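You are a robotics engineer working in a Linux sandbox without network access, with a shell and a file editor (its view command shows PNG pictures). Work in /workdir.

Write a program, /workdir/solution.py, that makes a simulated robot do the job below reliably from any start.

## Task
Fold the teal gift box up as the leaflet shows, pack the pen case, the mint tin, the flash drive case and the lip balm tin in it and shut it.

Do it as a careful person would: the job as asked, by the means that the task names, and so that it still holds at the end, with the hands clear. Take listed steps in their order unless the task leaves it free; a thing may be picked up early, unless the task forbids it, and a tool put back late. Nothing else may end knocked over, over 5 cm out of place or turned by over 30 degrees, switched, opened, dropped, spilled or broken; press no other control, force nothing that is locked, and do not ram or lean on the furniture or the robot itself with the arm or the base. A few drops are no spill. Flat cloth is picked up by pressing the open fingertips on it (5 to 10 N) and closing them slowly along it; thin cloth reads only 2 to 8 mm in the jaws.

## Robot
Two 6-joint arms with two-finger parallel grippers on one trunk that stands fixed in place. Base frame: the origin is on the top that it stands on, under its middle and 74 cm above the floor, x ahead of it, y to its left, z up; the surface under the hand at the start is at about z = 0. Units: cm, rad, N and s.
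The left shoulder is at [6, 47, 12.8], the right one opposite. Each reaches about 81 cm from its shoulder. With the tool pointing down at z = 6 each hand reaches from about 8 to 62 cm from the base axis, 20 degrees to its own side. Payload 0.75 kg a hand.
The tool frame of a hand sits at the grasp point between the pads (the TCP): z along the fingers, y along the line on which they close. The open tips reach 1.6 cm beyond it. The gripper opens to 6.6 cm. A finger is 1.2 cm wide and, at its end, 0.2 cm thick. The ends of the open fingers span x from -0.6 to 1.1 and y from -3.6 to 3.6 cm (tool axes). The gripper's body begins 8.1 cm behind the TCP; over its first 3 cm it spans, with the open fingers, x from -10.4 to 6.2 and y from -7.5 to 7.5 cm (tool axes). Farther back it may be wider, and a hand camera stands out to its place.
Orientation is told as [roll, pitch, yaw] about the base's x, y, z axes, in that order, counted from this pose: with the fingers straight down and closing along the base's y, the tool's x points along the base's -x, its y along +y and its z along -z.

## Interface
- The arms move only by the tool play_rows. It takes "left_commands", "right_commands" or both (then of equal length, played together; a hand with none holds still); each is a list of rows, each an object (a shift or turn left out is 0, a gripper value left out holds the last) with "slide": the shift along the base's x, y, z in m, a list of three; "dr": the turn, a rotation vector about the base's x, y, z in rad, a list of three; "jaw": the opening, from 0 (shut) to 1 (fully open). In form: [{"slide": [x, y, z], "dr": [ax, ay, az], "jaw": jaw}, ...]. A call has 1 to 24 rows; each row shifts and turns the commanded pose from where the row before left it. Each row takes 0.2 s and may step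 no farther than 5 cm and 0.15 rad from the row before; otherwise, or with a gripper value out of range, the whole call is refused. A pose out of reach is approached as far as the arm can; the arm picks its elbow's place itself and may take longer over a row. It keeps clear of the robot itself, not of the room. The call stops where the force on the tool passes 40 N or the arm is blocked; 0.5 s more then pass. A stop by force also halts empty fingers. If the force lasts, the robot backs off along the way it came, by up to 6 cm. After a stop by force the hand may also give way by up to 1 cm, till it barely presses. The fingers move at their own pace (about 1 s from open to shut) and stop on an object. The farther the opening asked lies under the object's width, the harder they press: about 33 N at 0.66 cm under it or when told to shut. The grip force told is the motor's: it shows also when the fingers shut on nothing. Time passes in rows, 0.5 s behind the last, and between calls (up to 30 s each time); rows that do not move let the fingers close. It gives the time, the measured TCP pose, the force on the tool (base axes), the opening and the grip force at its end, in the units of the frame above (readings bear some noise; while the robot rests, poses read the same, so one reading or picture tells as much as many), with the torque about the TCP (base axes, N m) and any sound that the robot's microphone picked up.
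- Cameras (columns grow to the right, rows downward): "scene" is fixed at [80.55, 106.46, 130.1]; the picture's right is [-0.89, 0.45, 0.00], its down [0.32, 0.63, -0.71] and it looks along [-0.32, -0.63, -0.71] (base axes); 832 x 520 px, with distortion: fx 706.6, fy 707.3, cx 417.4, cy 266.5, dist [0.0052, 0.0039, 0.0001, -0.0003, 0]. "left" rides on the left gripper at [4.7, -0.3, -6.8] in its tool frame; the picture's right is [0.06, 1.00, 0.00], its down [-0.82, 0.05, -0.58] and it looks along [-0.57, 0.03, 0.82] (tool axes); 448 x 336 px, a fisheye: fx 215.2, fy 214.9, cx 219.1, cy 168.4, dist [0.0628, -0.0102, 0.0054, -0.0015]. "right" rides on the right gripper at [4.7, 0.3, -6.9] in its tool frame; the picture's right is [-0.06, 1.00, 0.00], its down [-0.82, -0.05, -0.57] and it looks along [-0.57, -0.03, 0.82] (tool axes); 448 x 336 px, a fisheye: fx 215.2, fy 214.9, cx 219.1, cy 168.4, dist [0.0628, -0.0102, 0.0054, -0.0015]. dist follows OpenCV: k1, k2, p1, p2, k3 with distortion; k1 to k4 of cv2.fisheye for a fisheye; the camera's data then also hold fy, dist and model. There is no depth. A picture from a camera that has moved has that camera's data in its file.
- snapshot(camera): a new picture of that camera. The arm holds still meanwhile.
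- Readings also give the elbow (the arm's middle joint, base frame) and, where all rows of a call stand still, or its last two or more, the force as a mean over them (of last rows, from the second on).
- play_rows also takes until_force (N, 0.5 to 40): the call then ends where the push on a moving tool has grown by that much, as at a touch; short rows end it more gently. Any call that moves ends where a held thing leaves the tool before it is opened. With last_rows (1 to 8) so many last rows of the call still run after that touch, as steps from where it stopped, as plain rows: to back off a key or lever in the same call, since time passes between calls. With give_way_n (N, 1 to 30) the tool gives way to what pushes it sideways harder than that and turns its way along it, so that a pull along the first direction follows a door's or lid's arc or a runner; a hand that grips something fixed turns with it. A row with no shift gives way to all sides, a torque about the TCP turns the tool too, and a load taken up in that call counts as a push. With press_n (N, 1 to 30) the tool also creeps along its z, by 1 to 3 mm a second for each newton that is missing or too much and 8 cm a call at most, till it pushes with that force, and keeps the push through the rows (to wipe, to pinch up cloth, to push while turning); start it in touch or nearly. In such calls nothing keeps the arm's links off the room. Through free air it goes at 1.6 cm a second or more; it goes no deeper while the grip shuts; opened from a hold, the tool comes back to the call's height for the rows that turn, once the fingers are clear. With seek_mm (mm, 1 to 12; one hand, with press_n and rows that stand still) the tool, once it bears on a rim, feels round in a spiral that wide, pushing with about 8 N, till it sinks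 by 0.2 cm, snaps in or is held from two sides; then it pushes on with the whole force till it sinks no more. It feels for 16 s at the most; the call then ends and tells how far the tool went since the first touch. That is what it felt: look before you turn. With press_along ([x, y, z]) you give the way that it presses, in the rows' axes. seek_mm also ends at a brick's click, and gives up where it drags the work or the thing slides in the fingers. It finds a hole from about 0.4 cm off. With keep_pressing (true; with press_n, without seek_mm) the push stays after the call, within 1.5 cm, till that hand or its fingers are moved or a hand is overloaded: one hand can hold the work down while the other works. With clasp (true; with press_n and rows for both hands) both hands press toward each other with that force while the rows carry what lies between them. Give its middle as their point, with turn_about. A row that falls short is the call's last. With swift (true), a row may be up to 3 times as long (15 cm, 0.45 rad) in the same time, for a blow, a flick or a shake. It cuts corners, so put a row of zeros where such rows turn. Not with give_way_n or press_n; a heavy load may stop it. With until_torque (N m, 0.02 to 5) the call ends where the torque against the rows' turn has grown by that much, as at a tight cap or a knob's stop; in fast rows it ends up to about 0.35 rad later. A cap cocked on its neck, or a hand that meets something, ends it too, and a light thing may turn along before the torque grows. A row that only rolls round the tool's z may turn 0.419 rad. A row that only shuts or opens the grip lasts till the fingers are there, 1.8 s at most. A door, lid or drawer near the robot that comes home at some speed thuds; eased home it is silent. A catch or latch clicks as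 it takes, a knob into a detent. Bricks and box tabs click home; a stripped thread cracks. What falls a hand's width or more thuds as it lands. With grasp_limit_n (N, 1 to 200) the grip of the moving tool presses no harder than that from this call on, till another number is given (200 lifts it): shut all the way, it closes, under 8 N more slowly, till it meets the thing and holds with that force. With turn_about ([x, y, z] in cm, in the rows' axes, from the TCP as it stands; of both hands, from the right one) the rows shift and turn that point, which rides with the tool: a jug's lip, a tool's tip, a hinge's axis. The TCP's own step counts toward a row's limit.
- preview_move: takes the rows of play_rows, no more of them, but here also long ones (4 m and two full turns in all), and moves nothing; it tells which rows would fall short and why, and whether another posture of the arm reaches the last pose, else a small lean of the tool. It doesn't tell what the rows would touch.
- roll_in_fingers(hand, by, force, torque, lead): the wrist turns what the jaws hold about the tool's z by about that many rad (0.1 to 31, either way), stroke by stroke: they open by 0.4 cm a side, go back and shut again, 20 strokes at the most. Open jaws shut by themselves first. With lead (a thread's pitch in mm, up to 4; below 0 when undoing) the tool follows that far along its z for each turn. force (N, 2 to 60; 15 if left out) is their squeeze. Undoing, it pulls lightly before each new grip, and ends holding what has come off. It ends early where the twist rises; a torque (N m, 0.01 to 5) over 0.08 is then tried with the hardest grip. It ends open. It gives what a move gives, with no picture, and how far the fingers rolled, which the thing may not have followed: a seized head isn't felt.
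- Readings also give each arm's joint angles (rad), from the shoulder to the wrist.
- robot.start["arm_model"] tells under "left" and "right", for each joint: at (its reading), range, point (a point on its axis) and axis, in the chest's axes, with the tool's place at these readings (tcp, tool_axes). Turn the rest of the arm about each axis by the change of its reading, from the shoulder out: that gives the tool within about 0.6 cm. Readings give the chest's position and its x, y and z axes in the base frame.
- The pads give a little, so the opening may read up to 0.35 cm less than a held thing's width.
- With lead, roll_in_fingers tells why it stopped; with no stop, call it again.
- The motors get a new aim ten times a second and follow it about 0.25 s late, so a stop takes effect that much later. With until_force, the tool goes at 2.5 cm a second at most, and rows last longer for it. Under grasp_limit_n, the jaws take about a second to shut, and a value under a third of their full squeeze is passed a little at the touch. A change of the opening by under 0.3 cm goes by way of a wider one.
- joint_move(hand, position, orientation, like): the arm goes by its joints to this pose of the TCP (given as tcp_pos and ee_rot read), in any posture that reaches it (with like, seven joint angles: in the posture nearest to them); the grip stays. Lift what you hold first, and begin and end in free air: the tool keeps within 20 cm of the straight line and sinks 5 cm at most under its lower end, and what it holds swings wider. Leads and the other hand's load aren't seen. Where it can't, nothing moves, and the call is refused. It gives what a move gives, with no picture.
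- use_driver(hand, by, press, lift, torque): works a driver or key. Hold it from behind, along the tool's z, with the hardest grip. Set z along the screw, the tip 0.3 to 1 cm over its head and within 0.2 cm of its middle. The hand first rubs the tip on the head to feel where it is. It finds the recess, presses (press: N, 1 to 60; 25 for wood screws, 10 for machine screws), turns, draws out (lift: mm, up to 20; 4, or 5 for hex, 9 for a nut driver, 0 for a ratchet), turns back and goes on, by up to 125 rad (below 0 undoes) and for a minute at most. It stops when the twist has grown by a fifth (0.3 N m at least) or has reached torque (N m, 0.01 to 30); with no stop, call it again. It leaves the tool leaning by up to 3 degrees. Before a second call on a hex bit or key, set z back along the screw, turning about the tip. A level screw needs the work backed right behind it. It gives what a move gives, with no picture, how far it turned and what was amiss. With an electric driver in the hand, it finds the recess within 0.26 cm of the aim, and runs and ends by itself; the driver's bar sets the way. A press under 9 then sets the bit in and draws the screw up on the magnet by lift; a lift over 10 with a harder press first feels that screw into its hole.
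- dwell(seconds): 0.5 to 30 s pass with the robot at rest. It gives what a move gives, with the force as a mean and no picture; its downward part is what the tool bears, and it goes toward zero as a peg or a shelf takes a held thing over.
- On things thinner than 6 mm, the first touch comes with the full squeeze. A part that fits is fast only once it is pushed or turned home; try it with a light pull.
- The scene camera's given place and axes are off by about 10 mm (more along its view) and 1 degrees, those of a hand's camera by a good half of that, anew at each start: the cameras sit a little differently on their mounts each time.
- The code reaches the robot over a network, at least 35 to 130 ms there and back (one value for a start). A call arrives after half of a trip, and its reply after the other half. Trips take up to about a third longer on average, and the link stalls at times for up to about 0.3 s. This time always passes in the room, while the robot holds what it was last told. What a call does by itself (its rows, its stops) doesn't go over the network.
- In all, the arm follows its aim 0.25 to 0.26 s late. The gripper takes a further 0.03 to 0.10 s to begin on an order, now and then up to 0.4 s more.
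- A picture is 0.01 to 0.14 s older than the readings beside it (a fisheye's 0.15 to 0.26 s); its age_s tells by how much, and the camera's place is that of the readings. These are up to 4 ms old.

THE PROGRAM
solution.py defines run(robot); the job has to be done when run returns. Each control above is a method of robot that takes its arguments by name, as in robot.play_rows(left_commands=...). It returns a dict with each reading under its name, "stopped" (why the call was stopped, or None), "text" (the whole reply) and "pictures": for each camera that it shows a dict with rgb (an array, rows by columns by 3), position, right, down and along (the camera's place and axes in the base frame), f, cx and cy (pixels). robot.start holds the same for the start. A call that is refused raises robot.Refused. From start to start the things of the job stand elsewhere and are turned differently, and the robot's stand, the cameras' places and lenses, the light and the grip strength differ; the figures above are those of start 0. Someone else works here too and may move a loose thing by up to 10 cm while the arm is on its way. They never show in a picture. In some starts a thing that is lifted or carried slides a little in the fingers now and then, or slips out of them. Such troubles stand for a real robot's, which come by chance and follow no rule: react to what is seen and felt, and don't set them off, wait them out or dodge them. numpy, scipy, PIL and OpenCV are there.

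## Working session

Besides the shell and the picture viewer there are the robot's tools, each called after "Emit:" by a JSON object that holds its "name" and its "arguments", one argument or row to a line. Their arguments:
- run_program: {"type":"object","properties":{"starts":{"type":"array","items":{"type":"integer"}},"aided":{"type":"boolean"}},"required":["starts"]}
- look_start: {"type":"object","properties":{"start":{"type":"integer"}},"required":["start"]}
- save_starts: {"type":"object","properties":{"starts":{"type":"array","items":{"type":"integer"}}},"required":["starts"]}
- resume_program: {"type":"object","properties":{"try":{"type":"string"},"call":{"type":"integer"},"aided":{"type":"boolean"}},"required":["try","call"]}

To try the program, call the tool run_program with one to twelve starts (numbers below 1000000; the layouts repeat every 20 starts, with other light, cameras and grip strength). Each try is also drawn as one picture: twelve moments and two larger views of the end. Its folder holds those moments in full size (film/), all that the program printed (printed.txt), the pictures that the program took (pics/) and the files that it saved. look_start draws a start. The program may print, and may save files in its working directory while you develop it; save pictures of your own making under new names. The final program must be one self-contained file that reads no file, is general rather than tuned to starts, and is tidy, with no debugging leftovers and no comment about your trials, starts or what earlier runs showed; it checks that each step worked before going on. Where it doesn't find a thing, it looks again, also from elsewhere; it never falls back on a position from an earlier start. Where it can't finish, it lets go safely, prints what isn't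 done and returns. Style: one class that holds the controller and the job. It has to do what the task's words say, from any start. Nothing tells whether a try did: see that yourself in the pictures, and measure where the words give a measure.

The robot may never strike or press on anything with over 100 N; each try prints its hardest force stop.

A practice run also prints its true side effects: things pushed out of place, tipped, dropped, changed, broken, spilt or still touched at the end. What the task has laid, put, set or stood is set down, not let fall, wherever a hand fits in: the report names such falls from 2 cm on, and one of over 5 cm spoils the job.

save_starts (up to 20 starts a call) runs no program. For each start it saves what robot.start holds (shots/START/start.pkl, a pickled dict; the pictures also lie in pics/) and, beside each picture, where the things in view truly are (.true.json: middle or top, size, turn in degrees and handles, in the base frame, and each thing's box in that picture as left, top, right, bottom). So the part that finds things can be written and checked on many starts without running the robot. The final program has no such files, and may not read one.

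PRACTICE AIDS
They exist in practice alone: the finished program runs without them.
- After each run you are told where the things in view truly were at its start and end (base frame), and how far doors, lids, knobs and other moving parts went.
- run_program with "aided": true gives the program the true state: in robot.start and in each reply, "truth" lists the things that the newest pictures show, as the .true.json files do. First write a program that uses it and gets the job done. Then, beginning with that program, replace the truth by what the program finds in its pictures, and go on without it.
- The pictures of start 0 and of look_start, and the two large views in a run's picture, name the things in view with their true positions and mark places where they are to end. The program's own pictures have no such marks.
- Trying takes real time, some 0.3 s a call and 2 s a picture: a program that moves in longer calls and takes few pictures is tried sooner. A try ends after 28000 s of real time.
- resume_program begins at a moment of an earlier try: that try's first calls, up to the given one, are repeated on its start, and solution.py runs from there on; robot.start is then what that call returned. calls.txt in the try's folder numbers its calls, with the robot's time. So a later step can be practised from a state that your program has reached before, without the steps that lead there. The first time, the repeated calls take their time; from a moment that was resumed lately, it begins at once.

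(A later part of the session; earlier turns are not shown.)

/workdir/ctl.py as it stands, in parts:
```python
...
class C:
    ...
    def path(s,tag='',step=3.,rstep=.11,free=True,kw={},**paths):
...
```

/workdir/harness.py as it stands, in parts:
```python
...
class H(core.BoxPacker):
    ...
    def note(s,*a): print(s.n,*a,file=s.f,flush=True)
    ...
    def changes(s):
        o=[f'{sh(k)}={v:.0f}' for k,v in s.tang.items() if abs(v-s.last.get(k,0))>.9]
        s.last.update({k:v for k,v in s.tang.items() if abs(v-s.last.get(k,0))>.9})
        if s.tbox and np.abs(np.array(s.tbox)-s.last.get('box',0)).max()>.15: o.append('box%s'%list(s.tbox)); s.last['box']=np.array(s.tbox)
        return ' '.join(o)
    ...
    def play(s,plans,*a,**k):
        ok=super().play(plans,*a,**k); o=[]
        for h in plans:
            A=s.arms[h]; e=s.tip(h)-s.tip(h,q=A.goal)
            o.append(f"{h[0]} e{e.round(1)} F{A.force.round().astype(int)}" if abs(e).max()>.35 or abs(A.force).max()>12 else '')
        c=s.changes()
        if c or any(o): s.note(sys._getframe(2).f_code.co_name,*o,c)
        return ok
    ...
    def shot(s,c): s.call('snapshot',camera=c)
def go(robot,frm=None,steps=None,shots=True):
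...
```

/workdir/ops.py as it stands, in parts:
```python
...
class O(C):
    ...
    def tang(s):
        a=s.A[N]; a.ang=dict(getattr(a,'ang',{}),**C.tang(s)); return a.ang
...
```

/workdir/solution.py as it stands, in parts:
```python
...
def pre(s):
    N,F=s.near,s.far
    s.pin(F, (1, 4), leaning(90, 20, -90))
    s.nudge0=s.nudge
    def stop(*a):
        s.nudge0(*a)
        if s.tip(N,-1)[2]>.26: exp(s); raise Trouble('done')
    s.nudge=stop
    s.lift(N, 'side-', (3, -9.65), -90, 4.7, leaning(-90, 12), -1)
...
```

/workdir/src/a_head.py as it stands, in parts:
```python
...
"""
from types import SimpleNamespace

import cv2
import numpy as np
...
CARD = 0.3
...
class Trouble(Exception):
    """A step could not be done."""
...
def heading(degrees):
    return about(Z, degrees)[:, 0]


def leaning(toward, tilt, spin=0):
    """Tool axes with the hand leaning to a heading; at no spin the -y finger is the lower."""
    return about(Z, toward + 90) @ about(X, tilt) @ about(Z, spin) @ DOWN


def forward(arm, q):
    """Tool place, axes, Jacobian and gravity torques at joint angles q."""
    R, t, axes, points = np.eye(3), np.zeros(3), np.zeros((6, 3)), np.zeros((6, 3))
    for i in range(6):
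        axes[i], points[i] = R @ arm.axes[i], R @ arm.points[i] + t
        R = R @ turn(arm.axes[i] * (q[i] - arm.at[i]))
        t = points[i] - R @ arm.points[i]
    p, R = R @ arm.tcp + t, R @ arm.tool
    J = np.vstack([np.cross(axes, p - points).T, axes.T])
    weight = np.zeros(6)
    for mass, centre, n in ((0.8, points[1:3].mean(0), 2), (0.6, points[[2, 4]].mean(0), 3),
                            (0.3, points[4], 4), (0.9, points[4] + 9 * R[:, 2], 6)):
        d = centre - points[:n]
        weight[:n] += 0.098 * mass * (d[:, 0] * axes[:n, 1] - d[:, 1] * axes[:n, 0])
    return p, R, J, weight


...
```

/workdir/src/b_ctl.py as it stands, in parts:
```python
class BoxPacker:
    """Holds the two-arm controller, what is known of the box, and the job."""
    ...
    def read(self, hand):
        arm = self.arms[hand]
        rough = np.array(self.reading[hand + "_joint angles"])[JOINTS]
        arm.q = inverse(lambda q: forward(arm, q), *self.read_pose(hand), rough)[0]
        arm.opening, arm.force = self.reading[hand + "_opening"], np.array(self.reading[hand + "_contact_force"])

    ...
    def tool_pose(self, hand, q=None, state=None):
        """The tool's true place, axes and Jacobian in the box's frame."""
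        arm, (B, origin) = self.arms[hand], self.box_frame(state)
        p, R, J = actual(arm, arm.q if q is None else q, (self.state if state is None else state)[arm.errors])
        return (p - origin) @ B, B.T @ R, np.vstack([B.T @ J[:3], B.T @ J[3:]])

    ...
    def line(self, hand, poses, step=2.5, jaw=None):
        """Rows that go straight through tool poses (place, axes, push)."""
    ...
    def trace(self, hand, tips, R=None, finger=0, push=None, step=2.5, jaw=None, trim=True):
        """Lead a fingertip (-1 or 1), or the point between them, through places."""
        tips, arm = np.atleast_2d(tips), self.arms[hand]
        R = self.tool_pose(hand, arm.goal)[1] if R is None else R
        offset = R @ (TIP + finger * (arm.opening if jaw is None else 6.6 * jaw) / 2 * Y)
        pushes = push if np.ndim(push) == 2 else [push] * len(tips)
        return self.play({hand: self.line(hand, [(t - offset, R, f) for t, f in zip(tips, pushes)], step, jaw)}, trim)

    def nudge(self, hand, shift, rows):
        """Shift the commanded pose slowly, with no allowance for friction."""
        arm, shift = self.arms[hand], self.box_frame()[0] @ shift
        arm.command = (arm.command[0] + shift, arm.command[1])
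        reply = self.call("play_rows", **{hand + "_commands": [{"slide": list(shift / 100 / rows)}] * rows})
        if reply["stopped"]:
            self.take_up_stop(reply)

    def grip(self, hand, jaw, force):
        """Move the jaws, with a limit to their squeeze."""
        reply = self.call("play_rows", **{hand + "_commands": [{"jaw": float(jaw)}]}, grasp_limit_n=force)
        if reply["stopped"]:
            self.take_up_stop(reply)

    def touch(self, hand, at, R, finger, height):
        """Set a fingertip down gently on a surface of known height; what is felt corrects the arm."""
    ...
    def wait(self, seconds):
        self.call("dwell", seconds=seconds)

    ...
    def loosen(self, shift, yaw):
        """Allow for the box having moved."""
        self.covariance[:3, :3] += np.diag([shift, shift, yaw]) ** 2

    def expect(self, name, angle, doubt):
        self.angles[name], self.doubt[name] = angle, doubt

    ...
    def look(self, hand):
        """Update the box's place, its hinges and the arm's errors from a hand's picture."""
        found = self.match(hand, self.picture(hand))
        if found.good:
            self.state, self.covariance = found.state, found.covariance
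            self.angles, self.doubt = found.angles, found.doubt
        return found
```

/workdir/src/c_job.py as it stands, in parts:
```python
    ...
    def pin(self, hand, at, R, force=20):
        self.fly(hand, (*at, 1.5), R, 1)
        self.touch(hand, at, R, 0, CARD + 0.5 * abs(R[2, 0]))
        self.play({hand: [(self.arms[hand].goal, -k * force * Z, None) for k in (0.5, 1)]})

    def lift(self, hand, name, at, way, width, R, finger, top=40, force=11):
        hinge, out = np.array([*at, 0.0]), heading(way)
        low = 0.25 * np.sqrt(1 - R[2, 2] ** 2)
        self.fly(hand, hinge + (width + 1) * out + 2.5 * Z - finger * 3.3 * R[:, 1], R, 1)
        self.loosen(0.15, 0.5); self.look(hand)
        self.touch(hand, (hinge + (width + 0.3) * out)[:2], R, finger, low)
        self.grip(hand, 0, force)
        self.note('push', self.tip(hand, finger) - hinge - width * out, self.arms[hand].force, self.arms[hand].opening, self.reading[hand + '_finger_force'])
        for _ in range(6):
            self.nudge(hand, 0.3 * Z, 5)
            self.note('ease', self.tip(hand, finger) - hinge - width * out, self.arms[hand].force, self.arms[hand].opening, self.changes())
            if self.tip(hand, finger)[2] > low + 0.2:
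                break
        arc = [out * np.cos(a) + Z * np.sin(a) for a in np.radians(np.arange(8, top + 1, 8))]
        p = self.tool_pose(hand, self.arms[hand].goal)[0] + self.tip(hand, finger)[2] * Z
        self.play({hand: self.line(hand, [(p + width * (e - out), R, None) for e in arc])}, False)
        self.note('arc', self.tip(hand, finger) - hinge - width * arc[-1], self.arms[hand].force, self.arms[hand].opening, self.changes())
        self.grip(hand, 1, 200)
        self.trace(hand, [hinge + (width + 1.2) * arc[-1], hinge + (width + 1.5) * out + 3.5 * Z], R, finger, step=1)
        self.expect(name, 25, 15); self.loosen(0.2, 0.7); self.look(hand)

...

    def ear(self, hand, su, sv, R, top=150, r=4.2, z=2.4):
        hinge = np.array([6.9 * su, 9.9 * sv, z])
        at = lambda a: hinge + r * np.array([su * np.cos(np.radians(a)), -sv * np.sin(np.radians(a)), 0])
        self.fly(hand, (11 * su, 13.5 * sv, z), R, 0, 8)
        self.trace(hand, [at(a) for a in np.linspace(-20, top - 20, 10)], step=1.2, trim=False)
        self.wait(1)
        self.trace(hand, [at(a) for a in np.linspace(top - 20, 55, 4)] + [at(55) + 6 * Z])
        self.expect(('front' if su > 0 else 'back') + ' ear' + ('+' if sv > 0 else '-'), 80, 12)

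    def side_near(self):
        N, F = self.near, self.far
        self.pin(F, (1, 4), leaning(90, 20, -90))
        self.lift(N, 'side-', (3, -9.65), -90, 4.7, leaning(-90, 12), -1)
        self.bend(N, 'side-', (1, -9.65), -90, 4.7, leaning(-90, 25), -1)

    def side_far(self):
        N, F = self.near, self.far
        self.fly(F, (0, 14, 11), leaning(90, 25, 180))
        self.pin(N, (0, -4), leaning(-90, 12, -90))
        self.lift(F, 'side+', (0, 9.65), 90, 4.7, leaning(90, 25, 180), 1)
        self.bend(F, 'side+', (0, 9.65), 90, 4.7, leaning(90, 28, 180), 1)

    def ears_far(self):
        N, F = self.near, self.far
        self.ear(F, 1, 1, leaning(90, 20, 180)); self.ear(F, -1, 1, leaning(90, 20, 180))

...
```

Emit:
{"name": "resume_program", "arguments": {
  "try": "015_start6",
  "call": 15,
  "aided": true
}}

```text
start 6: the program crashed; ended at 31 s after 8 calls; force stops 0; side effects: gift box is still touched; picture: runs/020_start6/film.png
truly, at the start (base frame, cm): teal gift box middle [20.0, -17.0, 0.2], turned 90.0 degrees; pen case middle [23.3, 23.2, 1.4], turned -73.0 degrees; teal gift box inside top [19.8, -17.0, 0.3], turned 90.0 degrees; mint tin middle [14.9, 25.2, 1.3], turned -73.0 degrees; flash drive case middle [17.4, 16.9, 1.4], turned -73.0 degrees; lip balm tin middle [8.8, 18.8, 1.4], turned -73.0 degrees; teal gift box right front ear middle [29.7, -5.0, 0.2], turned to -0.0 degrees (shut 90.0, open 0.0); teal gift box inner wall middle [34.8, -17.0, 0.2], turned to 0.0 degrees (shut 90.0, open 0.0); teal gift box wall top middle [32.2, -17.0, 0.2], turned to -0.0 degrees (shut 90.0, open 0.0); teal gift box front wall middle [29.5, -17.0, 0.2], turned to -0.0 degrees (shut 90.0, open 0.0); teal gift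 box right side middle [20.0, -5.0, 0.2], turned to 0.0 degrees (shut 90.0, open 0.0); gift tray middle [15.7, 20.9, 0.6], turned -73.0 degrees; teal gift box right back ear middle [10.5, -5.0, 0.2], turned to 0.0 degrees (shut 90.0, open 0.0); teal gift box left front ear middle [29.7, -29.0, 0.2], turned to -0.0 degrees (shut 90.0, open 0.0); teal gift box back wall middle [10.4, -17.0, 0.2], turned to -0.0 degrees (shut 90.0, open 0.0); teal gift box left side middle [20.0, -29.0, 0.2], turned to 0.0 degrees (shut 90.0, open 0.0)
truly, at the end (base frame, cm): teal gift box middle [20.0, -17.0, 0.2], turned 90.0 degrees; pen case middle [23.3, 23.2, 1.4], turned -73.0 degrees; teal gift box inside top [19.8, -17.0, 0.3], turned 90.0 degrees; mint tin middle [14.9, 25.2, 1.3], turned -73.0 degrees; flash drive case middle [17.4, 16.9, 1.4], turned -73.0 degrees; lip balm tin middle [8.8, 18.8, 1.4], turned -73.0 degrees; teal gift box left side middle [20.0, -29.0, 0.2], turned to 0.0 degrees (shut 90.0, open 0.0); teal gift box right side middle [20.0, -5.0, 0.2], turned to 0.0 degrees (shut 90.0, open 0.0); teal gift box left front ear middle [29.7, -29.0, 0.2], turned to 0.0 degrees (shut 90.0, open 0.0); teal gift box front wall middle [29.5, -17.0, 0.2], turned to 0.0 degrees (shut 90.0, open 0.0); teal gift box right front ear middle [29.7, -5.0, 0.2], turned to 0.0 degrees (shut 90.0, open 0.0); teal gift box back wall middle [10.4, -17.0, 0.2], turned to 0.0 degrees (shut 90.0, open 0.0); teal gift box wall top middle [32.2, -17.0, 0.2], turned to -0.0 degrees (shut 90.0, open 0.0); teal gift box right back ear middle [10.5, -5.0, 0.2], turned to 0.0 degrees (shut 90.0, open 0.0); teal gift box left back ear middle [10.5, -29.0, 0.2], turned to 0.0 degrees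 (shut 90.0, open 0.0); teal gift box inner wall middle [34.8, -17.0, 0.2], turned to -0.0 degrees (shut 90.0, open 0.0)
truly, parts that move: teal gift box right front ear turns from 90 (shut) to 0 (open) degrees: -0 at the start, -0 to -0 on the way, 0 at the end; teal gift box inner wall turns from 90 (shut) to 0 (open) degrees: 0 at the start, 0 to 0 on the way, -0 at the end; teal gift box wall top turns from 90 (shut) to 0 (open) degrees: -0 at the start, -0 to -0 on the way, -0 at the end; teal gift box front wall turns from 90 (shut) to 0 (open) degrees: -0 at the start, -0 to -0 on the way, 0 at the end; teal gift box right side turns from 90 (shut) to 0 (open) degrees: 0 at the start, 0 to 0 on the way, 0 at the end; teal gift box right back ear turns from 90 (shut) to 0 (open) degrees: 0 at the start, 0 to 0 on the way, 0 at the end; teal gift box left front ear turns from 90 (shut) to 0 (open) degrees: -0 at the start, -0 to -0 on the way, 0 at the end; teal gift box back wall turns from 90 (shut) to 0 (open) degrees: -0 at the start, -0 to -0 on the way, 0 at the end
5_start6','side_near'),['pre'],True)
                    ~~~~~~~~~~^^^^^^^^^^^^^^^^^^^^^^^^^^^^^^^^^^^^^^^^^^^^^^^
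  File "/workdir/harness.py", line 58, in go
    d.states[st]=d.snapshot(); d.note('=====',st,d.reading['clock']); getattr(d,st)()
                                                                      ~~~~~~~~~~~~~^^
  File "solution.py", line 23, in pre
    s.lift(N, 'side-', (3, -9.65), -90, 4.7, leaning(-90, 12), -1)
    ~~~~~~^^^^^^^^^^^^^^^^^^^^^^^^^^^^^^^^^^^^^^^^^^^^^^^^^^^^^^^^
  File "core", line 662, in lift
  File "core", line 632, in look
  File "/workdir/harness.py", line 45, in match
    s.pics.append((s.n,h,cam,s.snapshot(),)); t0=s.tip(h); f=super().match(h,cam); old=s.state; s.state=f.state; d=s.tip(h)-t0; s.state=old
                             ~~~~~~~~~~^^
  File "/workdir/harness.py", line 51, in snapshot
    return copy.deepcopy(d)
           ~~~~~~~~~~~~~^^^
    y = copier(x, memo)
    y[deepcopy(key, memo)] = deepcopy(value, memo)
                             ~~~~~~~~^^^^^^^^^^^^^
    y = copier(x, memo)
    return type(x)(x.__func__, deepcopy(x.__self__, memo))
                               ~~~~~~~~^^^^^^^^^^^^^^^^^^
    y = _reconstruct(x, memo, *rv)
    state = deepcopy(state, memo)
    y = copier(x, memo)
    y[deepcopy(key, memo)] = deepcopy(value, memo)
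                             ~~~~~~~~^^^^^^^^^^^^^
    rv = reductor(4)
TypeError: cannot pickle 'TextIOWrapper' instances
```

```bash
cd /workdir && ./L | grep -v " go "
```

```text
## runs/020_start6
15 ===== pre 18.8
19 touch left 0.17 [ 0.8 -2.9  8.1]
20 pre l e[-0.   0.1 -0. ] F[ 3 -9 19] 
    y = copier(x, memo)
    y[deepcopy(key, memo)] = deepcopy(value, memo)
                             ~~~~~~~~^^^^^^^^^^^^^
    y = copier(x, memo)
    return type(x)(x.__func__, deepcopy(x.__self__, memo))
```

```bash
cd /workdir && python - <<'E'
s=open('solution.py').read()
s=s.replace('''    s.nudge0=s.nudge
    def stop(*a):
        s.nudge0(*a)
''','''    def stop(s,*a):
        BoxPacker.nudge(s,*a)
''').replace("    s.nudge=stop","    harness.H.nudge=stop")
open('solution.py','w').write(s)
E
```

```text
(no output)
```

Emit:
{"name": "resume_program", "arguments": {
  "try": "015_start6",
  "call": 15,
  "aided": true
}}

```text
start 6: the program ran to its end; ended at 55 s after 27 calls; force stops 0; side effects: gift box is still touched; picture: runs/021_start6/film.png
truly, at the start (base frame, cm): teal gift box middle [20.0, -17.0, 0.2], turned 90.0 degrees; pen case middle [23.3, 23.2, 1.4], turned -73.0 degrees; teal gift box inside top [19.8, -17.0, 0.3], turned 90.0 degrees; mint tin middle [14.9, 25.2, 1.3], turned -73.0 degrees; flash drive case middle [17.4, 16.9, 1.4], turned -73.0 degrees; lip balm tin middle [8.8, 18.8, 1.4], turned -73.0 degrees; teal gift box right front ear middle [29.7, -5.0, 0.2], turned to -0.0 degrees (shut 90.0, open 0.0); teal gift box inner wall middle [34.8, -17.0, 0.2], turned to 0.0 degrees (shut 90.0, open 0.0); teal gift box wall top middle [32.2, -17.0, 0.2], turned to -0.0 degrees (shut 90.0, open 0.0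); teal gift box front wall middle [29.5, -17.0, 0.2], turned to -0.0 degrees (shut 90.0, open 0.0); teal gift box right side middle [20.0, -5.0, 0.2], turned to 0.0 degrees (shut 90.0, open 0.0); gift tray middle [15.7, 20.9, 0.6], turned -73.0 degrees; teal gift box right back ear middle [10.5, -5.0, 0.2], turned to 0.0 degrees (shut 90.0, open 0.0); teal gift box left front ear middle [29.7, -29.0, 0.2], turned to -0.0 degrees (shut 90.0, open 0.0); teal gift box back wall middle [10.4, -17.0, 0.2], turned to -0.0 degrees (shut 90.0, open 0.0); teal gift box left side middle [20.0, -29.0, 0.2], turned to 0.0 degrees (shut 90.0, open 0.0)
truly, at the end (base frame, cm): teal gift box middle [19.8, -16.5, 0.2], turned 89.0 degrees; pen case middle [23.3, 23.2, 1.4], turned -73.0 degrees; teal gift box inside top [19.7, -16.5, 0.3], turned 89.0 degrees; mint tin middle [14.9, 25.2, 1.3], turned -73.0 degrees; flash drive case middle [17.4, 16.9, 1.4], turned -73.0 degrees; lip balm tin middle [8.8, 18.8, 1.4], turned -73.0 degrees; teal gift box left side middle [19.6, -28.5, 0.5], turned to 7.2 degrees (shut 90.0, open 0.0); teal gift box right side middle [20.0, -4.5, 0.2], turned to 0.0 degrees (shut 90.0, open 0.0); teal gift box left front ear middle [29.4, -28.7, 0.4], turned to 0.0 degrees (shut 90.0, open 0.0); teal gift box front wall middle [29.4, -16.7, 0.2], turned to 0.0 degrees (shut 90.0, open 0.0); teal gift box right front ear middle [29.8, -4.7, 0.2], turned to 0.0 degrees (shut 90.0, open 0.0); teal gift box back wall middle [10.3, -16.4, 0.2], turned to 0.0 degrees (shut 90.0, open 0.0); teal gift box wall top middle [32.0, -16.7, 0.2], turned to -0.0 degrees (shut 90.0, open 0.0); teal gift box right back ear middle [10.6, -4.4, 0.2], turned to 0.0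 degrees (shut 90.0, open 0.0); teal gift box left back ear middle [10.2, -28.3, 0.4], turned to 0.0 degrees (shut 90.0, open 0.0); teal gift box inner wall middle [34.7, -16.8, 0.2], turned to -0.0 degrees (shut 90.0, open 0.0)
truly, parts that move: teal gift box right front ear turns from 90 (shut) to 0 (open) degrees: -0 at the start, -0 to -0 on the way, 0 at the end; teal gift box inner wall turns from 90 (shut) to 0 (open) degrees: 0 at the start, 0 to 0 on the way, -0 at the end; teal gift box wall top turns from 90 (shut) to 0 (open) degrees: -0 at the start, -0 to -0 on the way, -0 at the end; teal gift box front wall turns from 90 (shut) to 0 (open) degrees: -0 at the start, -0 to -0 on the way, 0 at the end; teal gift box right side turns from 90 (shut) to 0 (open) degrees: 0 at the start, 0 to 0 on the way, 0 at the end; teal gift box right back ear turns from 90 (shut) to 0 (open) degrees: 0 at the start, 0 to 0 on the way, 0 at the end; teal gift box left front ear turns from 90 (shut) to 0 (open) degrees: -0 at the start, -0 to -0 on the way, 0 at the end; teal gift box back wall turns from 90 (shut) to 0 (open) degrees: -0 at the start, -0 to -0 on the way, 0 at the end
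```

```bash
cd /workdir && ./L | grep -v " go "
```

```text
## runs/021_start6
15 ===== pre 18.8
19 touch left 0.16 [ 0.9 -2.8  8.7]
20 pre l e[-0.  0. -0.] F[ 1 -5 18] 
23 look r  95/111 d [-0.06  0.07  0.06] 
26 touch r e[-0.1  0.1  0.2] F[-2 -3 18] 
26 touch right 0.15 [-1.8 -3.1 17.5]
27 push [-0.1  -0.1   0.02] [ -3.8 -21.2  23.9] 4.74 7.6
28 ease [-0.15  0.18  0.02] [  1.2 -14.1   2.5] 4.19 
29 ease [-0.22  0.27  0.04] [  4.5 -14.3  -2.7] 3.66 box[19.9, -16.8, 0.2, 90.0, 0]
30 ease [-0.37  0.31  0.08] [  3.8 -14.5  -5.4] 3.16 box[19.9, -16.8, 0.2, 89.0, 0]
31 ease [-0.59  0.36  0.12] [  5.5 -15.6  -5. ] 2.73 s-=1
33 stop r e[-0.5 -1.4 -0.8] F[  0 -18  -3] s-=6 box[19.8, -16.6, 0.2, 89.0, 0]
33 a 4 r 4.68 h 0.01 u -0.63 [ -0.3 -18.1  -3.1] 2.35 9.6 5.7 tilt 9.6
34 stop r e[-0.5 -1.4 -0.8] F[ -2 -18  -7] s-=10
34 a 8 r 4.62 h 0.03 u -0.56 [ -2.4 -18.2  -7. ] 2.31 9.4 9.8 tilt 9.6
35 stop r e[-0.4 -1.4 -0.9] F[ -2 -21  -6] s-=13
35 a 12 r 4.64 h 0.04 u -0.55 [ -1.8 -21.3  -6.2] 2.32 10.4 12.7 tilt 9.7
36 stop r e[-0.4 -1.3 -0.7] F[ -2 -20  -4] s-=19
36 a 16 r 4.62 h 0.05 u -0.51 [ -1.8 -20.1  -4.2] 2.26 9.3 18.7 tilt 9.5
37 stop r e[-0.4 -1.3 -0.7] F[ -2 -21  -3] s-=23
37 a 20 r 4.70 h 0.02 u -0.54 [ -2.1 -21.1  -3.4] 2.26 9.5 22.6 tilt 9.5
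38 stop r e[-0.4 -1.3 -0.7] F[ -5 -22  -1] s-=27
38 a 24 r 4.71 h 0.06 u -0.47 [ -4.6 -22.2  -1. ] 2.26 9.8 27.3 tilt 9.6
39 stop  s-=7
39 a 28 r 2.44 h 2.96 u -0.33 [ 0.1 -1.8 -4.1] 0.59 0.1 7.2 tilt 11.6
39 TROUBLE done
```

```bash
cd /workdir && cat > solution.py <<'E'
import sys; sys.path.insert(0,'/workdir')
import harness, numpy as np
from core import *
def test(s,hand,name,at,way,R,finger,force):
    hinge,out,width=np.array([*at,0.]),heading(way),4.7; A=s.arms[hand]
    low = 0.25 * np.sqrt(1 - R[2, 2] ** 2)
    s.fly(hand, hinge + (width + 1) * out + 2.5 * Z - finger * 3.3 * R[:, 1], R, 1)
    s.loosen(0.15, 0.5); s.look(hand)
    s.touch(hand, (hinge + (width + 0.3) * out)[:2], R, finger, low)
    s.grip(hand, 0, force)
    for _ in range(6):
        s.nudge(hand, 0.4 * Z, 5)
        if s.tip(hand, finger)[2] > low + 0.2: break
    p = s.tool_pose(hand, A.goal)[0] + .4 * Z
    for a in np.radians(np.arange(10,61,5)):
        e=out * np.cos(a) + Z * np.sin(a)
        s.play({hand: s.line(hand, [(p + width * (e - out), R, None)])}, False)
        t=s.tip(hand,finger)-hinge; t[1]-=s.tbox[1]-s.state[1]; th=np.radians(s.tang[name]); o=t@out
        s.note('a',round(np.degrees(a)),'r %.2f h %.2f u %.2f'%(o*np.cos(th)+t[2]*np.sin(th),t[2]*np.cos(th)-o*np.sin(th),t[0]),A.force,A.opening,s.reading[hand+'_finger_force'],s.tang[name])
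        if a>.3 and th<a/2: break
    s.grip(hand,1,200); s.trace(hand,hinge+6*out+8*Z,R,finger); s.expect(name,20,15)
def exp(s):
    N,F=s.near,s.far
    s.pin(F, (1, 4), leaning(90, 20, -90))
    test(s,N,'side-',(3,-9.65),-90,leaning(-90,32),-1,9)
    s.fly(F, (0, 14, 11), leaning(90, 25, 180))
    s.pin(N, (0, -4), leaning(-90, 12, -90))
    test(s,F,'side+',(0,9.65),90,leaning(90,25,180),1,9)
harness.H.exp=exp
def run(robot): harness.go(robot,('015_start6','side_near'),['exp'],False)
E
```

```text
(no output)
```

Emit:
{"name": "resume_program", "arguments": {
  "try": "015_start6",
  "call": 15,
  "aided": true
}}

```text
start 6: the program ran to its end; ended at 98 s after 51 calls; force stops 0; side effects: gift box is still touched; picture: runs/022_start6/film.png
truly, at the start (base frame, cm): teal gift box middle [20.0, -17.0, 0.2], turned 90.0 degrees; pen case middle [23.3, 23.2, 1.4], turned -73.0 degrees; teal gift box inside top [19.8, -17.0, 0.3], turned 90.0 degrees; mint tin middle [14.9, 25.2, 1.3], turned -73.0 degrees; flash drive case middle [17.4, 16.9, 1.4], turned -73.0 degrees; lip balm tin middle [8.8, 18.8, 1.4], turned -73.0 degrees; teal gift box right front ear middle [29.7, -5.0, 0.2], turned to -0.0 degrees (shut 90.0, open 0.0); teal gift box inner wall middle [34.8, -17.0, 0.2], turned to 0.0 degrees (shut 90.0, open 0.0); teal gift box wall top middle [32.2, -17.0, 0.2], turned to -0.0 degrees (shut 90.0, open 0.0); teal gift box front wall middle [29.5, -17.0, 0.2], turned to -0.0 degrees (shut 90.0, open 0.0); teal gift box right side middle [20.0, -5.0, 0.2], turned to 0.0 degrees (shut 90.0, open 0.0); gift tray middle [15.7, 20.9, 0.6], turned -73.0 degrees; teal gift box right back ear middle [10.5, -5.0, 0.2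], turned to 0.0 degrees (shut 90.0, open 0.0); teal gift box left front ear middle [29.7, -29.0, 0.2], turned to -0.0 degrees (shut 90.0, open 0.0); teal gift box back wall middle [10.4, -17.0, 0.2], turned to -0.0 degrees (shut 90.0, open 0.0); teal gift box left side middle [20.0, -29.0, 0.2], turned to 0.0 degrees (shut 90.0, open 0.0)
truly, at the end (base frame, cm): teal gift box middle [20.0, -16.6, 0.2], turned 90.0 degrees; pen case middle [23.3, 23.2, 1.4], turned -73.0 degrees; teal gift box inside top [19.8, -16.6, 0.3], turned 90.0 degrees; mint tin middle [14.9, 25.2, 1.3], turned -73.0 degrees; flash drive case middle [17.4, 16.9, 1.4], turned -73.0 degrees; lip balm tin middle [8.8, 18.8, 1.4], turned -73.0 degrees; teal gift box left side middle [20.0, -28.4, 1.0], turned to 21.2 degrees (shut 90.0, open 0.0); teal gift box right side middle [19.9, -4.6, 0.2], turned to 0.2 degrees (shut 90.0, open 0.0); teal gift box front wall middle [29.5, -16.5, 0.2], turned to 0.0 degrees (shut 90.0, open 0.0); teal gift box back wall middle [10.4, -16.6, 0.2], turned to 0.1 degrees (shut 90.0, open 0.0); teal gift box left back ear middle [10.5, -28.5, 1.0], turned to 0.0 degrees (shut 90.0, open 0.0); teal gift box left front ear middle [29.7, -28.4, 1.0], turned to -0.0 degrees (shut 90.0, open 0.0); teal gift box wall top middle [32.2, -16.5, 0.2], turned to -0.0 degrees (shut 90.0, open 0.0); teal gift box right front ear middle [29.6, -4.5, 0.2], turned to 0.0 degrees (shut 90.0, open 0.0); teal gift box right back ear middle [10.4, -4.6, 0.2], turned to 0.1 degrees (shut 90.0, open 0.0); teal gift box inner wall middle [34.8, -16.5, 0.2], turned to -0.0 degrees (shut 90.0, open 0.0)
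truly, parts that move: teal gift box right front ear turns from 90 (shut) to 0 (open) degrees: -0 at the start, -0 to -0 on the way, 0 at the end; teal gift box inner wall turns from 90 (shut) to 0 (open) degrees: 0 at the start, 0 to 0 on the way, -0 at the end; teal gift box wall top turns from 90 (shut) to 0 (open) degrees: -0 at the start, -0 to -0 on the way, -0 at the end; teal gift box front wall turns from 90 (shut) to 0 (open) degrees: -0 at the start, -0 to -0 on the way, 0 at the end; teal gift box right side turns from 90 (shut) to 0 (open) degrees: 0 at the start, 0 to 4.8 on the way, 0.2 at the end; teal gift box right back ear turns from 90 (shut) to 0 (open) degrees: 0 at the start, 0 to 0.1 on the way, 0.1 at the end; teal gift box left front ear turns from 90 (shut) to 0 (open) degrees: -0 at the start, -0 to -0 on the way, -0 at the end; teal gift box back wall turns from 90 (shut) to 0 (open) degrees: -0 at the start, -0 to 0.2 on the way, 0.1 at the end
```

```bash
cd /workdir && ./L | grep -v " exp . e"
```

```text
## runs/022_start6
15 ===== exp 18.8
19 touch  box[20.0, -17.2, 0.2, 90.0, 0]
19 touch left 0.18 [ 0.6 -2.1  6.3]
23 look r  144/164 d [-0.    0.1  -0.01] 
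26 touch r e[-0.1  0.1  0.1] F[-2 -6 15] 
26 touch right 0.08 [-1.6 -6.5 14.7]
30 a 10 r 4.59 h 0.31 u -0.54 [ -2.6 -17.6  -6.5] 3.5 7.1 14.6
31 a 15 r 4.71 h 0.33 u -0.51 [ -5.1 -15.4  -0.6] 3.04 5.8 26.7
32 a 20 r 4.72 h 0.30 u -0.47 [ -5.6 -15.9   3.4] 2.49 5.1 36.1
33 a 25 r 4.76 h 0.30 u -0.42 [ -4.7 -12.2   3. ] 1.85 3.1 46.3
34 exp  s-=21
34 a 30 r 3.39 h 3.71 u -0.26 [-0.1  0.1 -5. ] 0.0 0.1 21.2
35 a 35 r 3.12 h 4.05 u -0.36 [ 0.4 -1.2 -4.3] 0.0 0.1 21.2
36 a 40 r 3.08 h 4.44 u -0.29 [-0.6 -0.2 -5.2] 0.0 0.0 21.2
37 a 45 r 2.89 h 4.81 u -0.33 [-0.5  0.8 -5. ] 0.0 0.1 21.2
40 exp  box[19.9, -16.5, 0.2, 90.0, 0]
47 touch r e[0.2 0.1 0.4] F[-1 -2 15] 
47 touch right -0.04 [-1.  -2.1 15.3]
51 look l  167/178 d [ 0.09 -0.71  0.08] s-=22~3(21)
54 touch l e[0.  0.1 0.2] F[-1  4 13] 
54 touch left 0.14 [-1.   4.4 13.4]
62 a 10 r 4.36 h 0.50 u 0.13 [ 2.9 -3.4 -3.8] 2.45 0.6 4.8
63 exp  s+=0
63 a 15 r 2.60 h 2.77 u 0.31 [ 1.6 -0.9 -4.6] 1.13 0.2 0.2
64 a 20 r 1.93 h 3.26 u 0.11 [ 0.1 -0.3 -3.9] 0.0 4.7 0.2
66 ===== end 98.4
```

```bash
cd /workdir && cat > solution.py <<'E'
import sys; sys.path.insert(0,'/workdir')
import harness, numpy as np
from core import *
def test(s,hand,name,at,way,R,finger,force):
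    hinge,out,width=np.array([*at,0.]),heading(way),4.7; A=s.arms[hand]
    low = 0.2 * np.sqrt(1 - R[2, 2] ** 2)
    s.fly(hand, hinge + (width + 1) * out + 2.5 * Z - finger * 3.3 * R[:, 1], R, 1,3 if s.tip(hand)[2]<4 else 11)
    s.loosen(0.15, 0.5); s.look(hand)
    s.touch(hand, (hinge + (width + 0.3) * out)[:2], R, finger, low)
    def rep(tag):
        s.shot(hand)
        t=s.tip(hand,finger)-hinge; t[1]-=s.tbox[1]-s.state[1]; th=np.radians(s.tang[name]); o=t@out
        s.note(tag,'r %.2f h %.2f u %.2f z %.2f'%(o*np.cos(th)+t[2]*np.sin(th),t[2]*np.cos(th)-o*np.sin(th),t[0],t[2]),A.force,A.opening,s.reading[hand+'_finger_force'],s.tang[name],s.tbox[:2])
    rep('down')
    s.grip(hand, 0, force); rep('push')
    for _ in range(9):
        s.nudge(hand, 0.35 * Z, 5); rep('ease')
        if s.tip(hand, finger)[2] > .55: break
    s.grip(hand,1,200)
def exp(s):
    N,F=s.near,s.far
    s.fly(N,(0,-14,12),leaning(-90,12))
    s.fly(F, (0, 14, 11), leaning(90, 25, 180))
    s.pin(N, (0, -4), leaning(-90, 12, -90))
    test(s,F,'side+',(0,9.65),90,leaning(90,25,180),1,9)
    test(s,F,'side+',(0,9.65),90,leaning(90,10,180),1,9)
harness.H.exp=exp
def run(robot): harness.go(robot,('015_start6','side_near'),['exp'],False)
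E
```

```text
(no output)
```

Emit:
{"name": "resume_program", "arguments": {
  "try": "015_start6",
  "call": 15,
  "aided": true
}}

```text
start 6: the program ran to its end; ended at 92 s after 61 calls; force stops 0; side effects: gift box is still touched; picture: runs/023_start6/film.png
truly, at the start (base frame, cm): teal gift box middle [20.0, -17.0, 0.2], turned 90.0 degrees; pen case middle [23.3, 23.2, 1.4], turned -73.0 degrees; teal gift box inside top [19.8, -17.0, 0.3], turned 90.0 degrees; mint tin middle [14.9, 25.2, 1.3], turned -73.0 degrees; flash drive case middle [17.4, 16.9, 1.4], turned -73.0 degrees; lip balm tin middle [8.8, 18.8, 1.4], turned -73.0 degrees; teal gift box right front ear middle [29.7, -5.0, 0.2], turned to -0.0 degrees (shut 90.0, open 0.0); teal gift box inner wall middle [34.8, -17.0, 0.2], turned to 0.0 degrees (shut 90.0, open 0.0); teal gift box wall top middle [32.2, -17.0, 0.2], turned to -0.0 degrees (shut 90.0, open 0.0); teal gift box front wall middle [29.5, -17.0, 0.2], turned to -0.0 degrees (shut 90.0, open 0.0); teal gift box right side middle [20.0, -5.0, 0.2], turned to 0.0 degrees (shut 90.0, open 0.0); gift tray middle [15.7, 20.9, 0.6], turned -73.0 degrees; teal gift box right back ear middle [10.5, -5.0, 0.2], turned to 0.0 degrees (shut 90.0, open 0.0); teal gift box left front ear middle [29.7, -29.0, 0.2], turned to -0.0 degrees (shut 90.0, open 0.0); teal gift box back wall middle [10.4, -17.0, 0.2], turned to -0.0 degrees (shut 90.0, open 0.0); teal gift box left side middle [20.0, -29.0, 0.2], turned to 0.0 degrees (shut 90.0, open 0.0)
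truly, at the end (base frame, cm): teal gift box middle [20.0, -17.3, 0.2], turned 90.0 degrees; pen case middle [23.3, 23.2, 1.4], turned -73.0 degrees; teal gift box inside top [19.8, -17.3, 0.3], turned 90.0 degrees; mint tin middle [14.9, 25.2, 1.3], turned -73.0 degrees; flash drive case middle [17.4, 16.9, 1.4], turned -73.0 degrees; lip balm tin middle [8.8, 18.8, 1.4], turned -73.0 degrees; teal gift box right side middle [20.0, -5.3, 0.2], turned to 0.0 degrees (shut 90.0, open 0.0); teal gift box left side middle [20.0, -29.3, 0.2], turned to 0.1 degrees (shut 90.0, open 0.0); teal gift box right front ear middle [29.8, -5.3, 0.2], turned to -0.0 degrees (shut 90.0, open 0.0); teal gift box right back ear middle [10.5, -5.3, 0.2], turned to 0.1 degrees (shut 90.0, open 0.0); teal gift box front wall middle [29.5, -17.3, 0.2], turned to 0.0 degrees (shut 90.0, open 0.0); teal gift box back wall middle [10.5, -17.3, 0.2], turned to 0.1 degrees (shut 90.0, open 0.0); teal gift box left front ear middle [29.7, -29.3, 0.2], turned to 0.0 degrees (shut 90.0, open 0.0); teal gift box left back ear middle [10.5, -29.3, 0.2], turned to 0.1 degrees (shut 90.0, open 0.0); teal gift box wall top middle [32.2, -17.3, 0.2], turned to -0.0 degrees (shut 90.0, open 0.0); teal gift box inner wall middle [34.8, -17.3, 0.2], turned to -0.0 degrees (shut 90.0, open 0.0)
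truly, parts that move: teal gift box right front ear turns from 90 (shut) to 0 (open) degrees: -0 at the start, -0 to -0 on the way, -0 at the end; teal gift box inner wall turns from 90 (shut) to 0 (open) degrees: 0 at the start, 0 to 0 on the way, -0 at the end; teal gift box wall top turns from 90 (shut) to 0 (open) degrees: -0 at the start, -0 to -0 on the way, -0 at the end; teal gift box front wall turns from 90 (shut) to 0 (open) degrees: -0 at the start, -0 to -0 on the way, 0 at the end; teal gift box right side turns from 90 (shut) to 0 (open) degrees: 0 at the start, 0 to 9.3 on the way, 0 at the end; teal gift box right back ear turns from 90 (shut) to 0 (open) degrees: 0 at the start, 0 to 0.1 on the way, 0.1 at the end; teal gift box left front ear turns from 90 (shut) to 0 (open) degrees: -0 at the start, -0 to -0 on the way, 0 at the end; teal gift box back wall turns from 90 (shut) to 0 (open) degrees: -0 at the start, -0 to 0.1 on the way, 0.1 at the end
```

```bash
cd /workdir && ./L | grep -v " exp . e"; cat > crop.py <<'E'
import sys,cv2,numpy as np
# crop.py out cols scale x0 y0 x1 y1 files
o,cols,sc=sys.argv[1],int(sys.argv[2]),float(sys.argv[3]); x0,y0,x1,y1=map(int,sys.argv[4:8]); ims=[]
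for f in sys.argv[8:]:
    im=cv2.resize(cv2.imread(f)[y0:y1,x0:x1],None,fx=sc,fy=sc,interpolation=cv2.INTER_CUBIC); cv2.putText(im,f.split('/')[-1][:-4],(4,16),0,.55,(0,255,255),1,cv2.LINE_AA); ims.append(im)
while len(ims)%cols: ims.append(ims[0]*0)
cv2.imwrite(o,np.vstack([np.hstack(ims[i:i+cols]) for i in range(0,len(ims),cols)]))
E
d=$(ls -d runs/* | tail -1); python crop.py v/m.png 6 3 230 85 330 150 $(ls $d/p*l.png | head -24)
```

```text
## runs/023_start6
15 ===== exp 18.8
18 pin r e[0.1 0.1 0.4] F[0 2 4] 
20 touch right 0.06 [-1.5 -1.8 10.1]
24 look l  171/184 d [-0.01 -0.12 -0.01] 
27 touch left 0.1 [0.5 1.1 8.2]
28 down r 5.12 h 0.09 u -0.03 z 0.09 [0.5 1.1 8.2] 6.59 0.1 0.0 (20.0, -16.9)
30 push r 4.70 h 0.11 u 0.12 z 0.11 [-2.  13.2 13.8] 3.9 5.4 0.0 (20.0, -17.1)
32 ease r 4.68 h 0.08 u 0.12 z 0.08 [-1.  13.2  8.2] 3.69 6.6 0.0 (20.0, -17.1)
34 ease r 4.76 h 0.08 u 0.13 z 0.10 [-0.7 15.4  0.5] 3.11 5.6 0.2 (20.0, -17.2)
36 ease r 4.73 h 0.11 u 0.11 z 0.13 [-1.4 14.9 -0.4] 2.71 5.5 0.2 (20.0, -17.2)
38 ease r 4.73 h 0.11 u 0.10 z 0.23 [-1.6 17.4 -2. ] 2.45 5.1 1.4 (20.0, -17.2)
40 ease r 4.74 h 0.10 u 0.09 z 0.28 [-0.8 14.2 -2.1] 2.46 5.2 2.2 (20.0, -17.2)
42 ease r 4.73 h 0.11 u 0.05 z 0.33 [-0.2 15.  -2.1] 2.3 5.8 2.6 (20.0, -17.2)
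44 ease r 4.70 h 0.18 u -0.02 z 0.40 [ 0.6 12.2 -3.5] 1.84 5.4 2.7 (20.0, -17.2)
46 ease r 2.88 h 1.77 u -0.31 z 1.82 [ 2.7 -5.9 -1.4] 0.0 24.4 1.0 (20.0, -17.2)
48 test  s+=1 box[20.0, -17.2, 0.2, 90.0, 0]
50 look l  111/114 d [-0.13  0.25  0.08] 
54 touch left 0.04 [-0.3  1.1 11. ]
55 down r 5.14 h -0.05 u -0.05 z 0.04 [-0.3  1.1 11. ] 6.59 0.0 1.0 (20.0, -17.2)
57 push r 4.76 h -0.01 u -0.02 z 0.06 [-3.2 14.6 12.5] 4.98 6.0 0.8 (20.0, -17.2)
59 ease r 4.79 h -0.01 u -0.02 z 0.06 [-1.7  9.2 11.2] 4.75 5.9 0.9 (20.0, -17.2)
61 ease r 4.76 h -0.02 u 0.00 z 0.06 [-3.9 17.3  2.2] 4.32 5.1 0.9 (20.0, -17.2)
63 ease r 4.73 h -0.01 u 0.01 z 0.06 [-2.6 13.7  1.6] 4.17 5.4 0.9 (20.0, -17.2)
65 ease r 4.72 h -0.02 u -0.03 z 0.05 [-0.4 10.   1.4] 4.04 5.7 0.9 (20.0, -17.2)
67 ease r 4.76 h -0.04 u -0.04 z 0.17 [-3.4 17.3 -1.2] 3.53 5.5 2.5 (20.0, -17.2)
69 ease r 4.84 h -0.03 u -0.02 z 0.28 [-3.7 18.  -2.7] 3.4 5.6 3.7 (20.0, -17.3)
71 ease r 4.81 h -0.04 u 0.00 z 0.42 [-1.3  8.1 -1.5] 3.13 6.5 5.5 (20.0, -17.3)
73 ease r 4.83 h -0.06 u -0.01 z 0.54 [-2.  16.8 -3. ] 3.13 6.3 7.1 (20.0, -17.3)
75 ease r 4.84 h -0.06 u 0.02 z 0.73 [-1.2 14.3 -3.9] 3.0 5.0 9.3 (20.0, -17.3)
76 ===== end 91.8
```

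View /workdir/v/m.png

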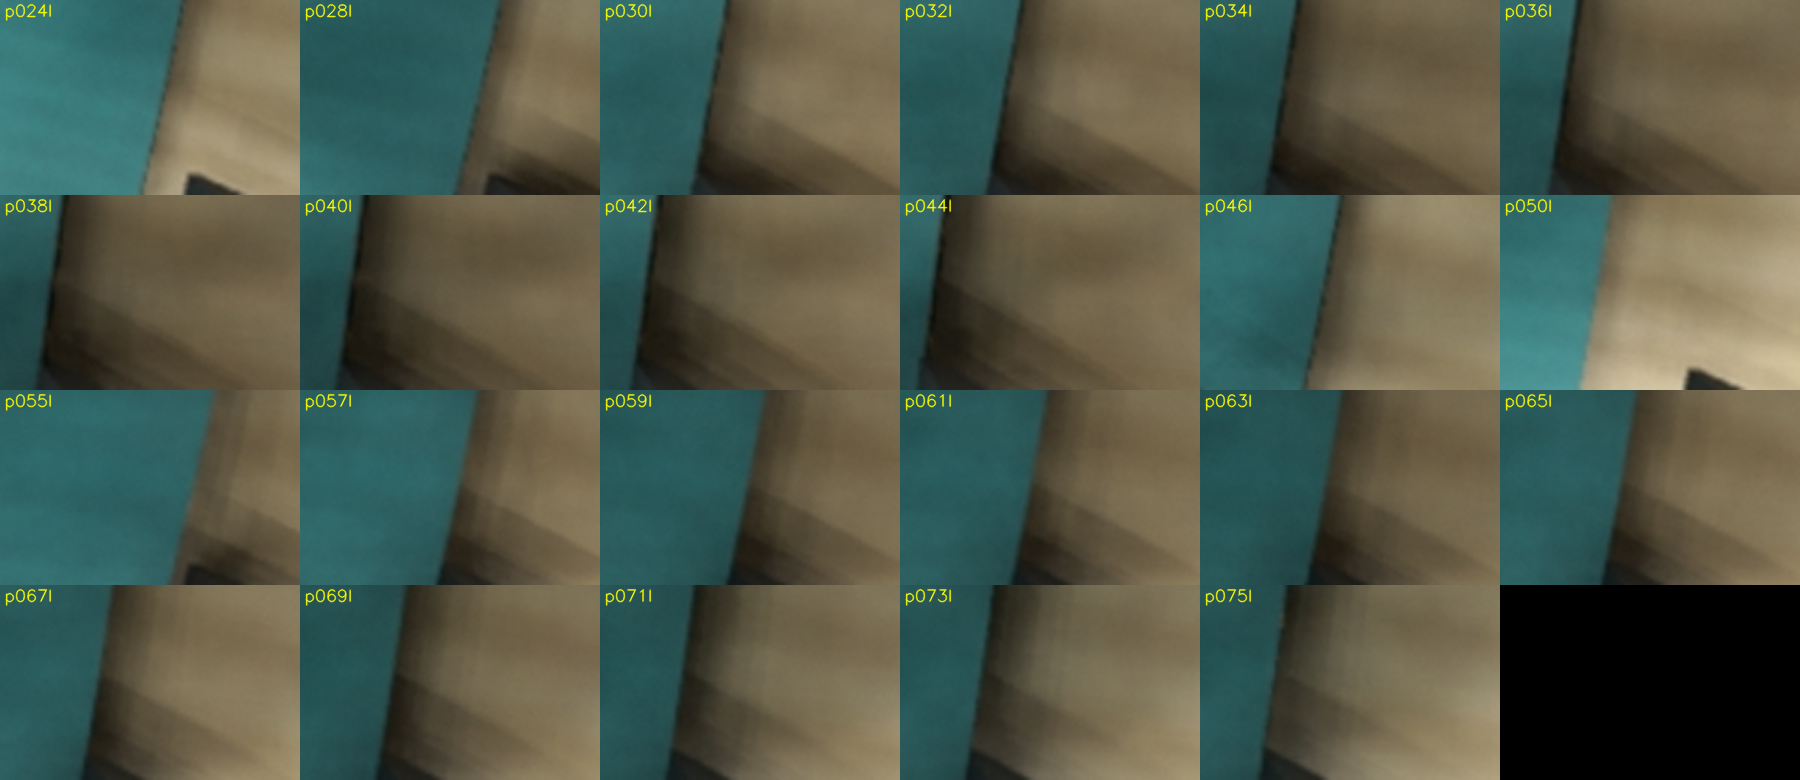

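```bash
cd /workdir && python - <<'E'
s=open('src/c_job.py').read()
a=s.index('    def lift('); b=s.index('    def ear(')
s=s[:a]+'''    def catch_edge(self, hand, flap, R, finger, jaw, top):
        """Press a fingertip against a flap's edge by the jaws' own force and swing the flap up."""
        low, start = 0.2 * np.sqrt(1 - R[2, 2] ** 2), self.angles[flap.name]
        self.touch(hand, flap.point(start, flap.width + 0.35)[:2], R, finger, low)
        self.grip(hand, jaw, 9)
        self.nudge(hand, 0.6 * Z, 8)
        p = self.tool_pose(hand, self.arms[hand].goal)[0] - flap.point(start, flap.width)
        self.play({hand: self.line(hand, [(p + flap.point(a, flap.width), R, None) for a in np.arange(start + 4, top, 4)])}, False)
        self.note('arc', self.tip(hand, finger) - flap.point(top, flap.width), self.arms[hand].force, self.arms[hand].opening, self.changes())

    def lift(self, hand, flap, R, finger):
        above = flap.point(0, flap.width + 1) + 2.5 * Z
        self.fly(hand, above - finger * 3.3 * R[:, 1], R, 1)
        for _ in range(4):
            self.loosen(0.2, 0.7); self.look(hand)
            if self.angles[flap.name] > 4.5:
                return
            self.catch_edge(hand, flap, R, finger, 0, 38)
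            self.grip(hand, 1, 200)
            self.trace(hand, [flap.point(35, flap.width + 1.2), above], R, finger, step=1)
            self.expect(flap.name, 8, 8)
        raise Trouble("could not lift the " + flap.name)

    def bend(self, hand, flap, R, finger, top=126, hold=5):
        self.catch_edge(hand, flap, R, finger, 0.5, 55)
        r = flap.width - 1.1
        self.trace(hand, [flap.point(a, r, 0.2) for a in np.linspace(65, top, 7)], R, finger, step=1, trim=False)
        self.wait(hold)
        self.trace(hand, [flap.point(a, r, 0.2) for a in np.linspace(top, 55, 5)] + [flap.point(55, r + 1) + 4 * Z], R, finger)
        self.expect(flap.name, 0.6 * (top - 5), 10); self.loosen(0.2, 0.7); self.look(hand)

'''+s[b:]
a=s.index('    def side_near('); b=s.index('    def ears_far(')
s=s[:a]+'''    def side_near(self):
        N, F = self.near, self.far
        self.pin(F, (1, 4), leaning(90, 20, -90))
        flap = Flap('side-', (3, -9.65), -90, 4.7)
        self.lift(N, flap, leaning(-90, 13), -1)
        self.bend(N, flap, leaning(-90, 13), -1)

    def side_far(self):
        N, F = self.near, self.far
        self.fly(F, (0, 14, 11), leaning(90, 25, 180))
        self.pin(N, (0, -4), leaning(-90, 12, -90))
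        flap = Flap('side+', (0, 9.65), 90, 4.7)
        self.lift(F, flap, leaning(90, 13, 180), 1)
        self.bend(F, flap, leaning(90, 16, 180), 1)

'''+s[b:]
open('src/c_job.py','w').write(s)
s=open('src/a_head.py').read()
s=s.replace('''def forward(arm, q):''','''class Flap(NamedTuple):
    """A line across a panel: a point on its hinge, its heading when flat, and its length."""
    name: str
    hinge: tuple
    way: float
    width: float

    def point(self, angle, radius, behind=0.0):
        """A point on the line with the panel raised, or so far off its outer face."""
        out, (c, s, _) = heading(self.way), heading(angle)
        return np.array([*self.hinge, CARD / 2]) + radius * (c * out + s * Z) + behind * (s * out - c * Z)


def forward(arm, q):''').replace("from types import SimpleNamespace\n","from types import SimpleNamespace\nfrom typing import NamedTuple\n")
open('src/a_head.py','w').write(s)
E
cat > solution.py <<'E'
import sys; sys.path.insert(0,'/workdir')
import harness, numpy as np
from core import *
def exp(s):
    flap = Flap('side+', (0, 9.65), 90, 4.7); hand=s.far; R=leaning(90,16,180); r=3.6
    for hold,top in ((20,126),(30,126),(30,126),(1,126),(1,126)):
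        s.trace(hand,[flap.point(50,r+1)+2*Z]+[flap.point(a, r, 0.2) for a in np.linspace(50, top, 7)], R, 1, step=1, trim=False)
        s.wait(hold)
        s.trace(hand,[flap.point(a, r, 0.2) for a in np.linspace(top, 50, 5)], R, 1); s.wait(2)
harness.H.exp=exp
def run(robot): harness.go(robot,('015_start6','side_near'),['side_near','side_far','exp'],False)
E
```

```text
(no output)
```

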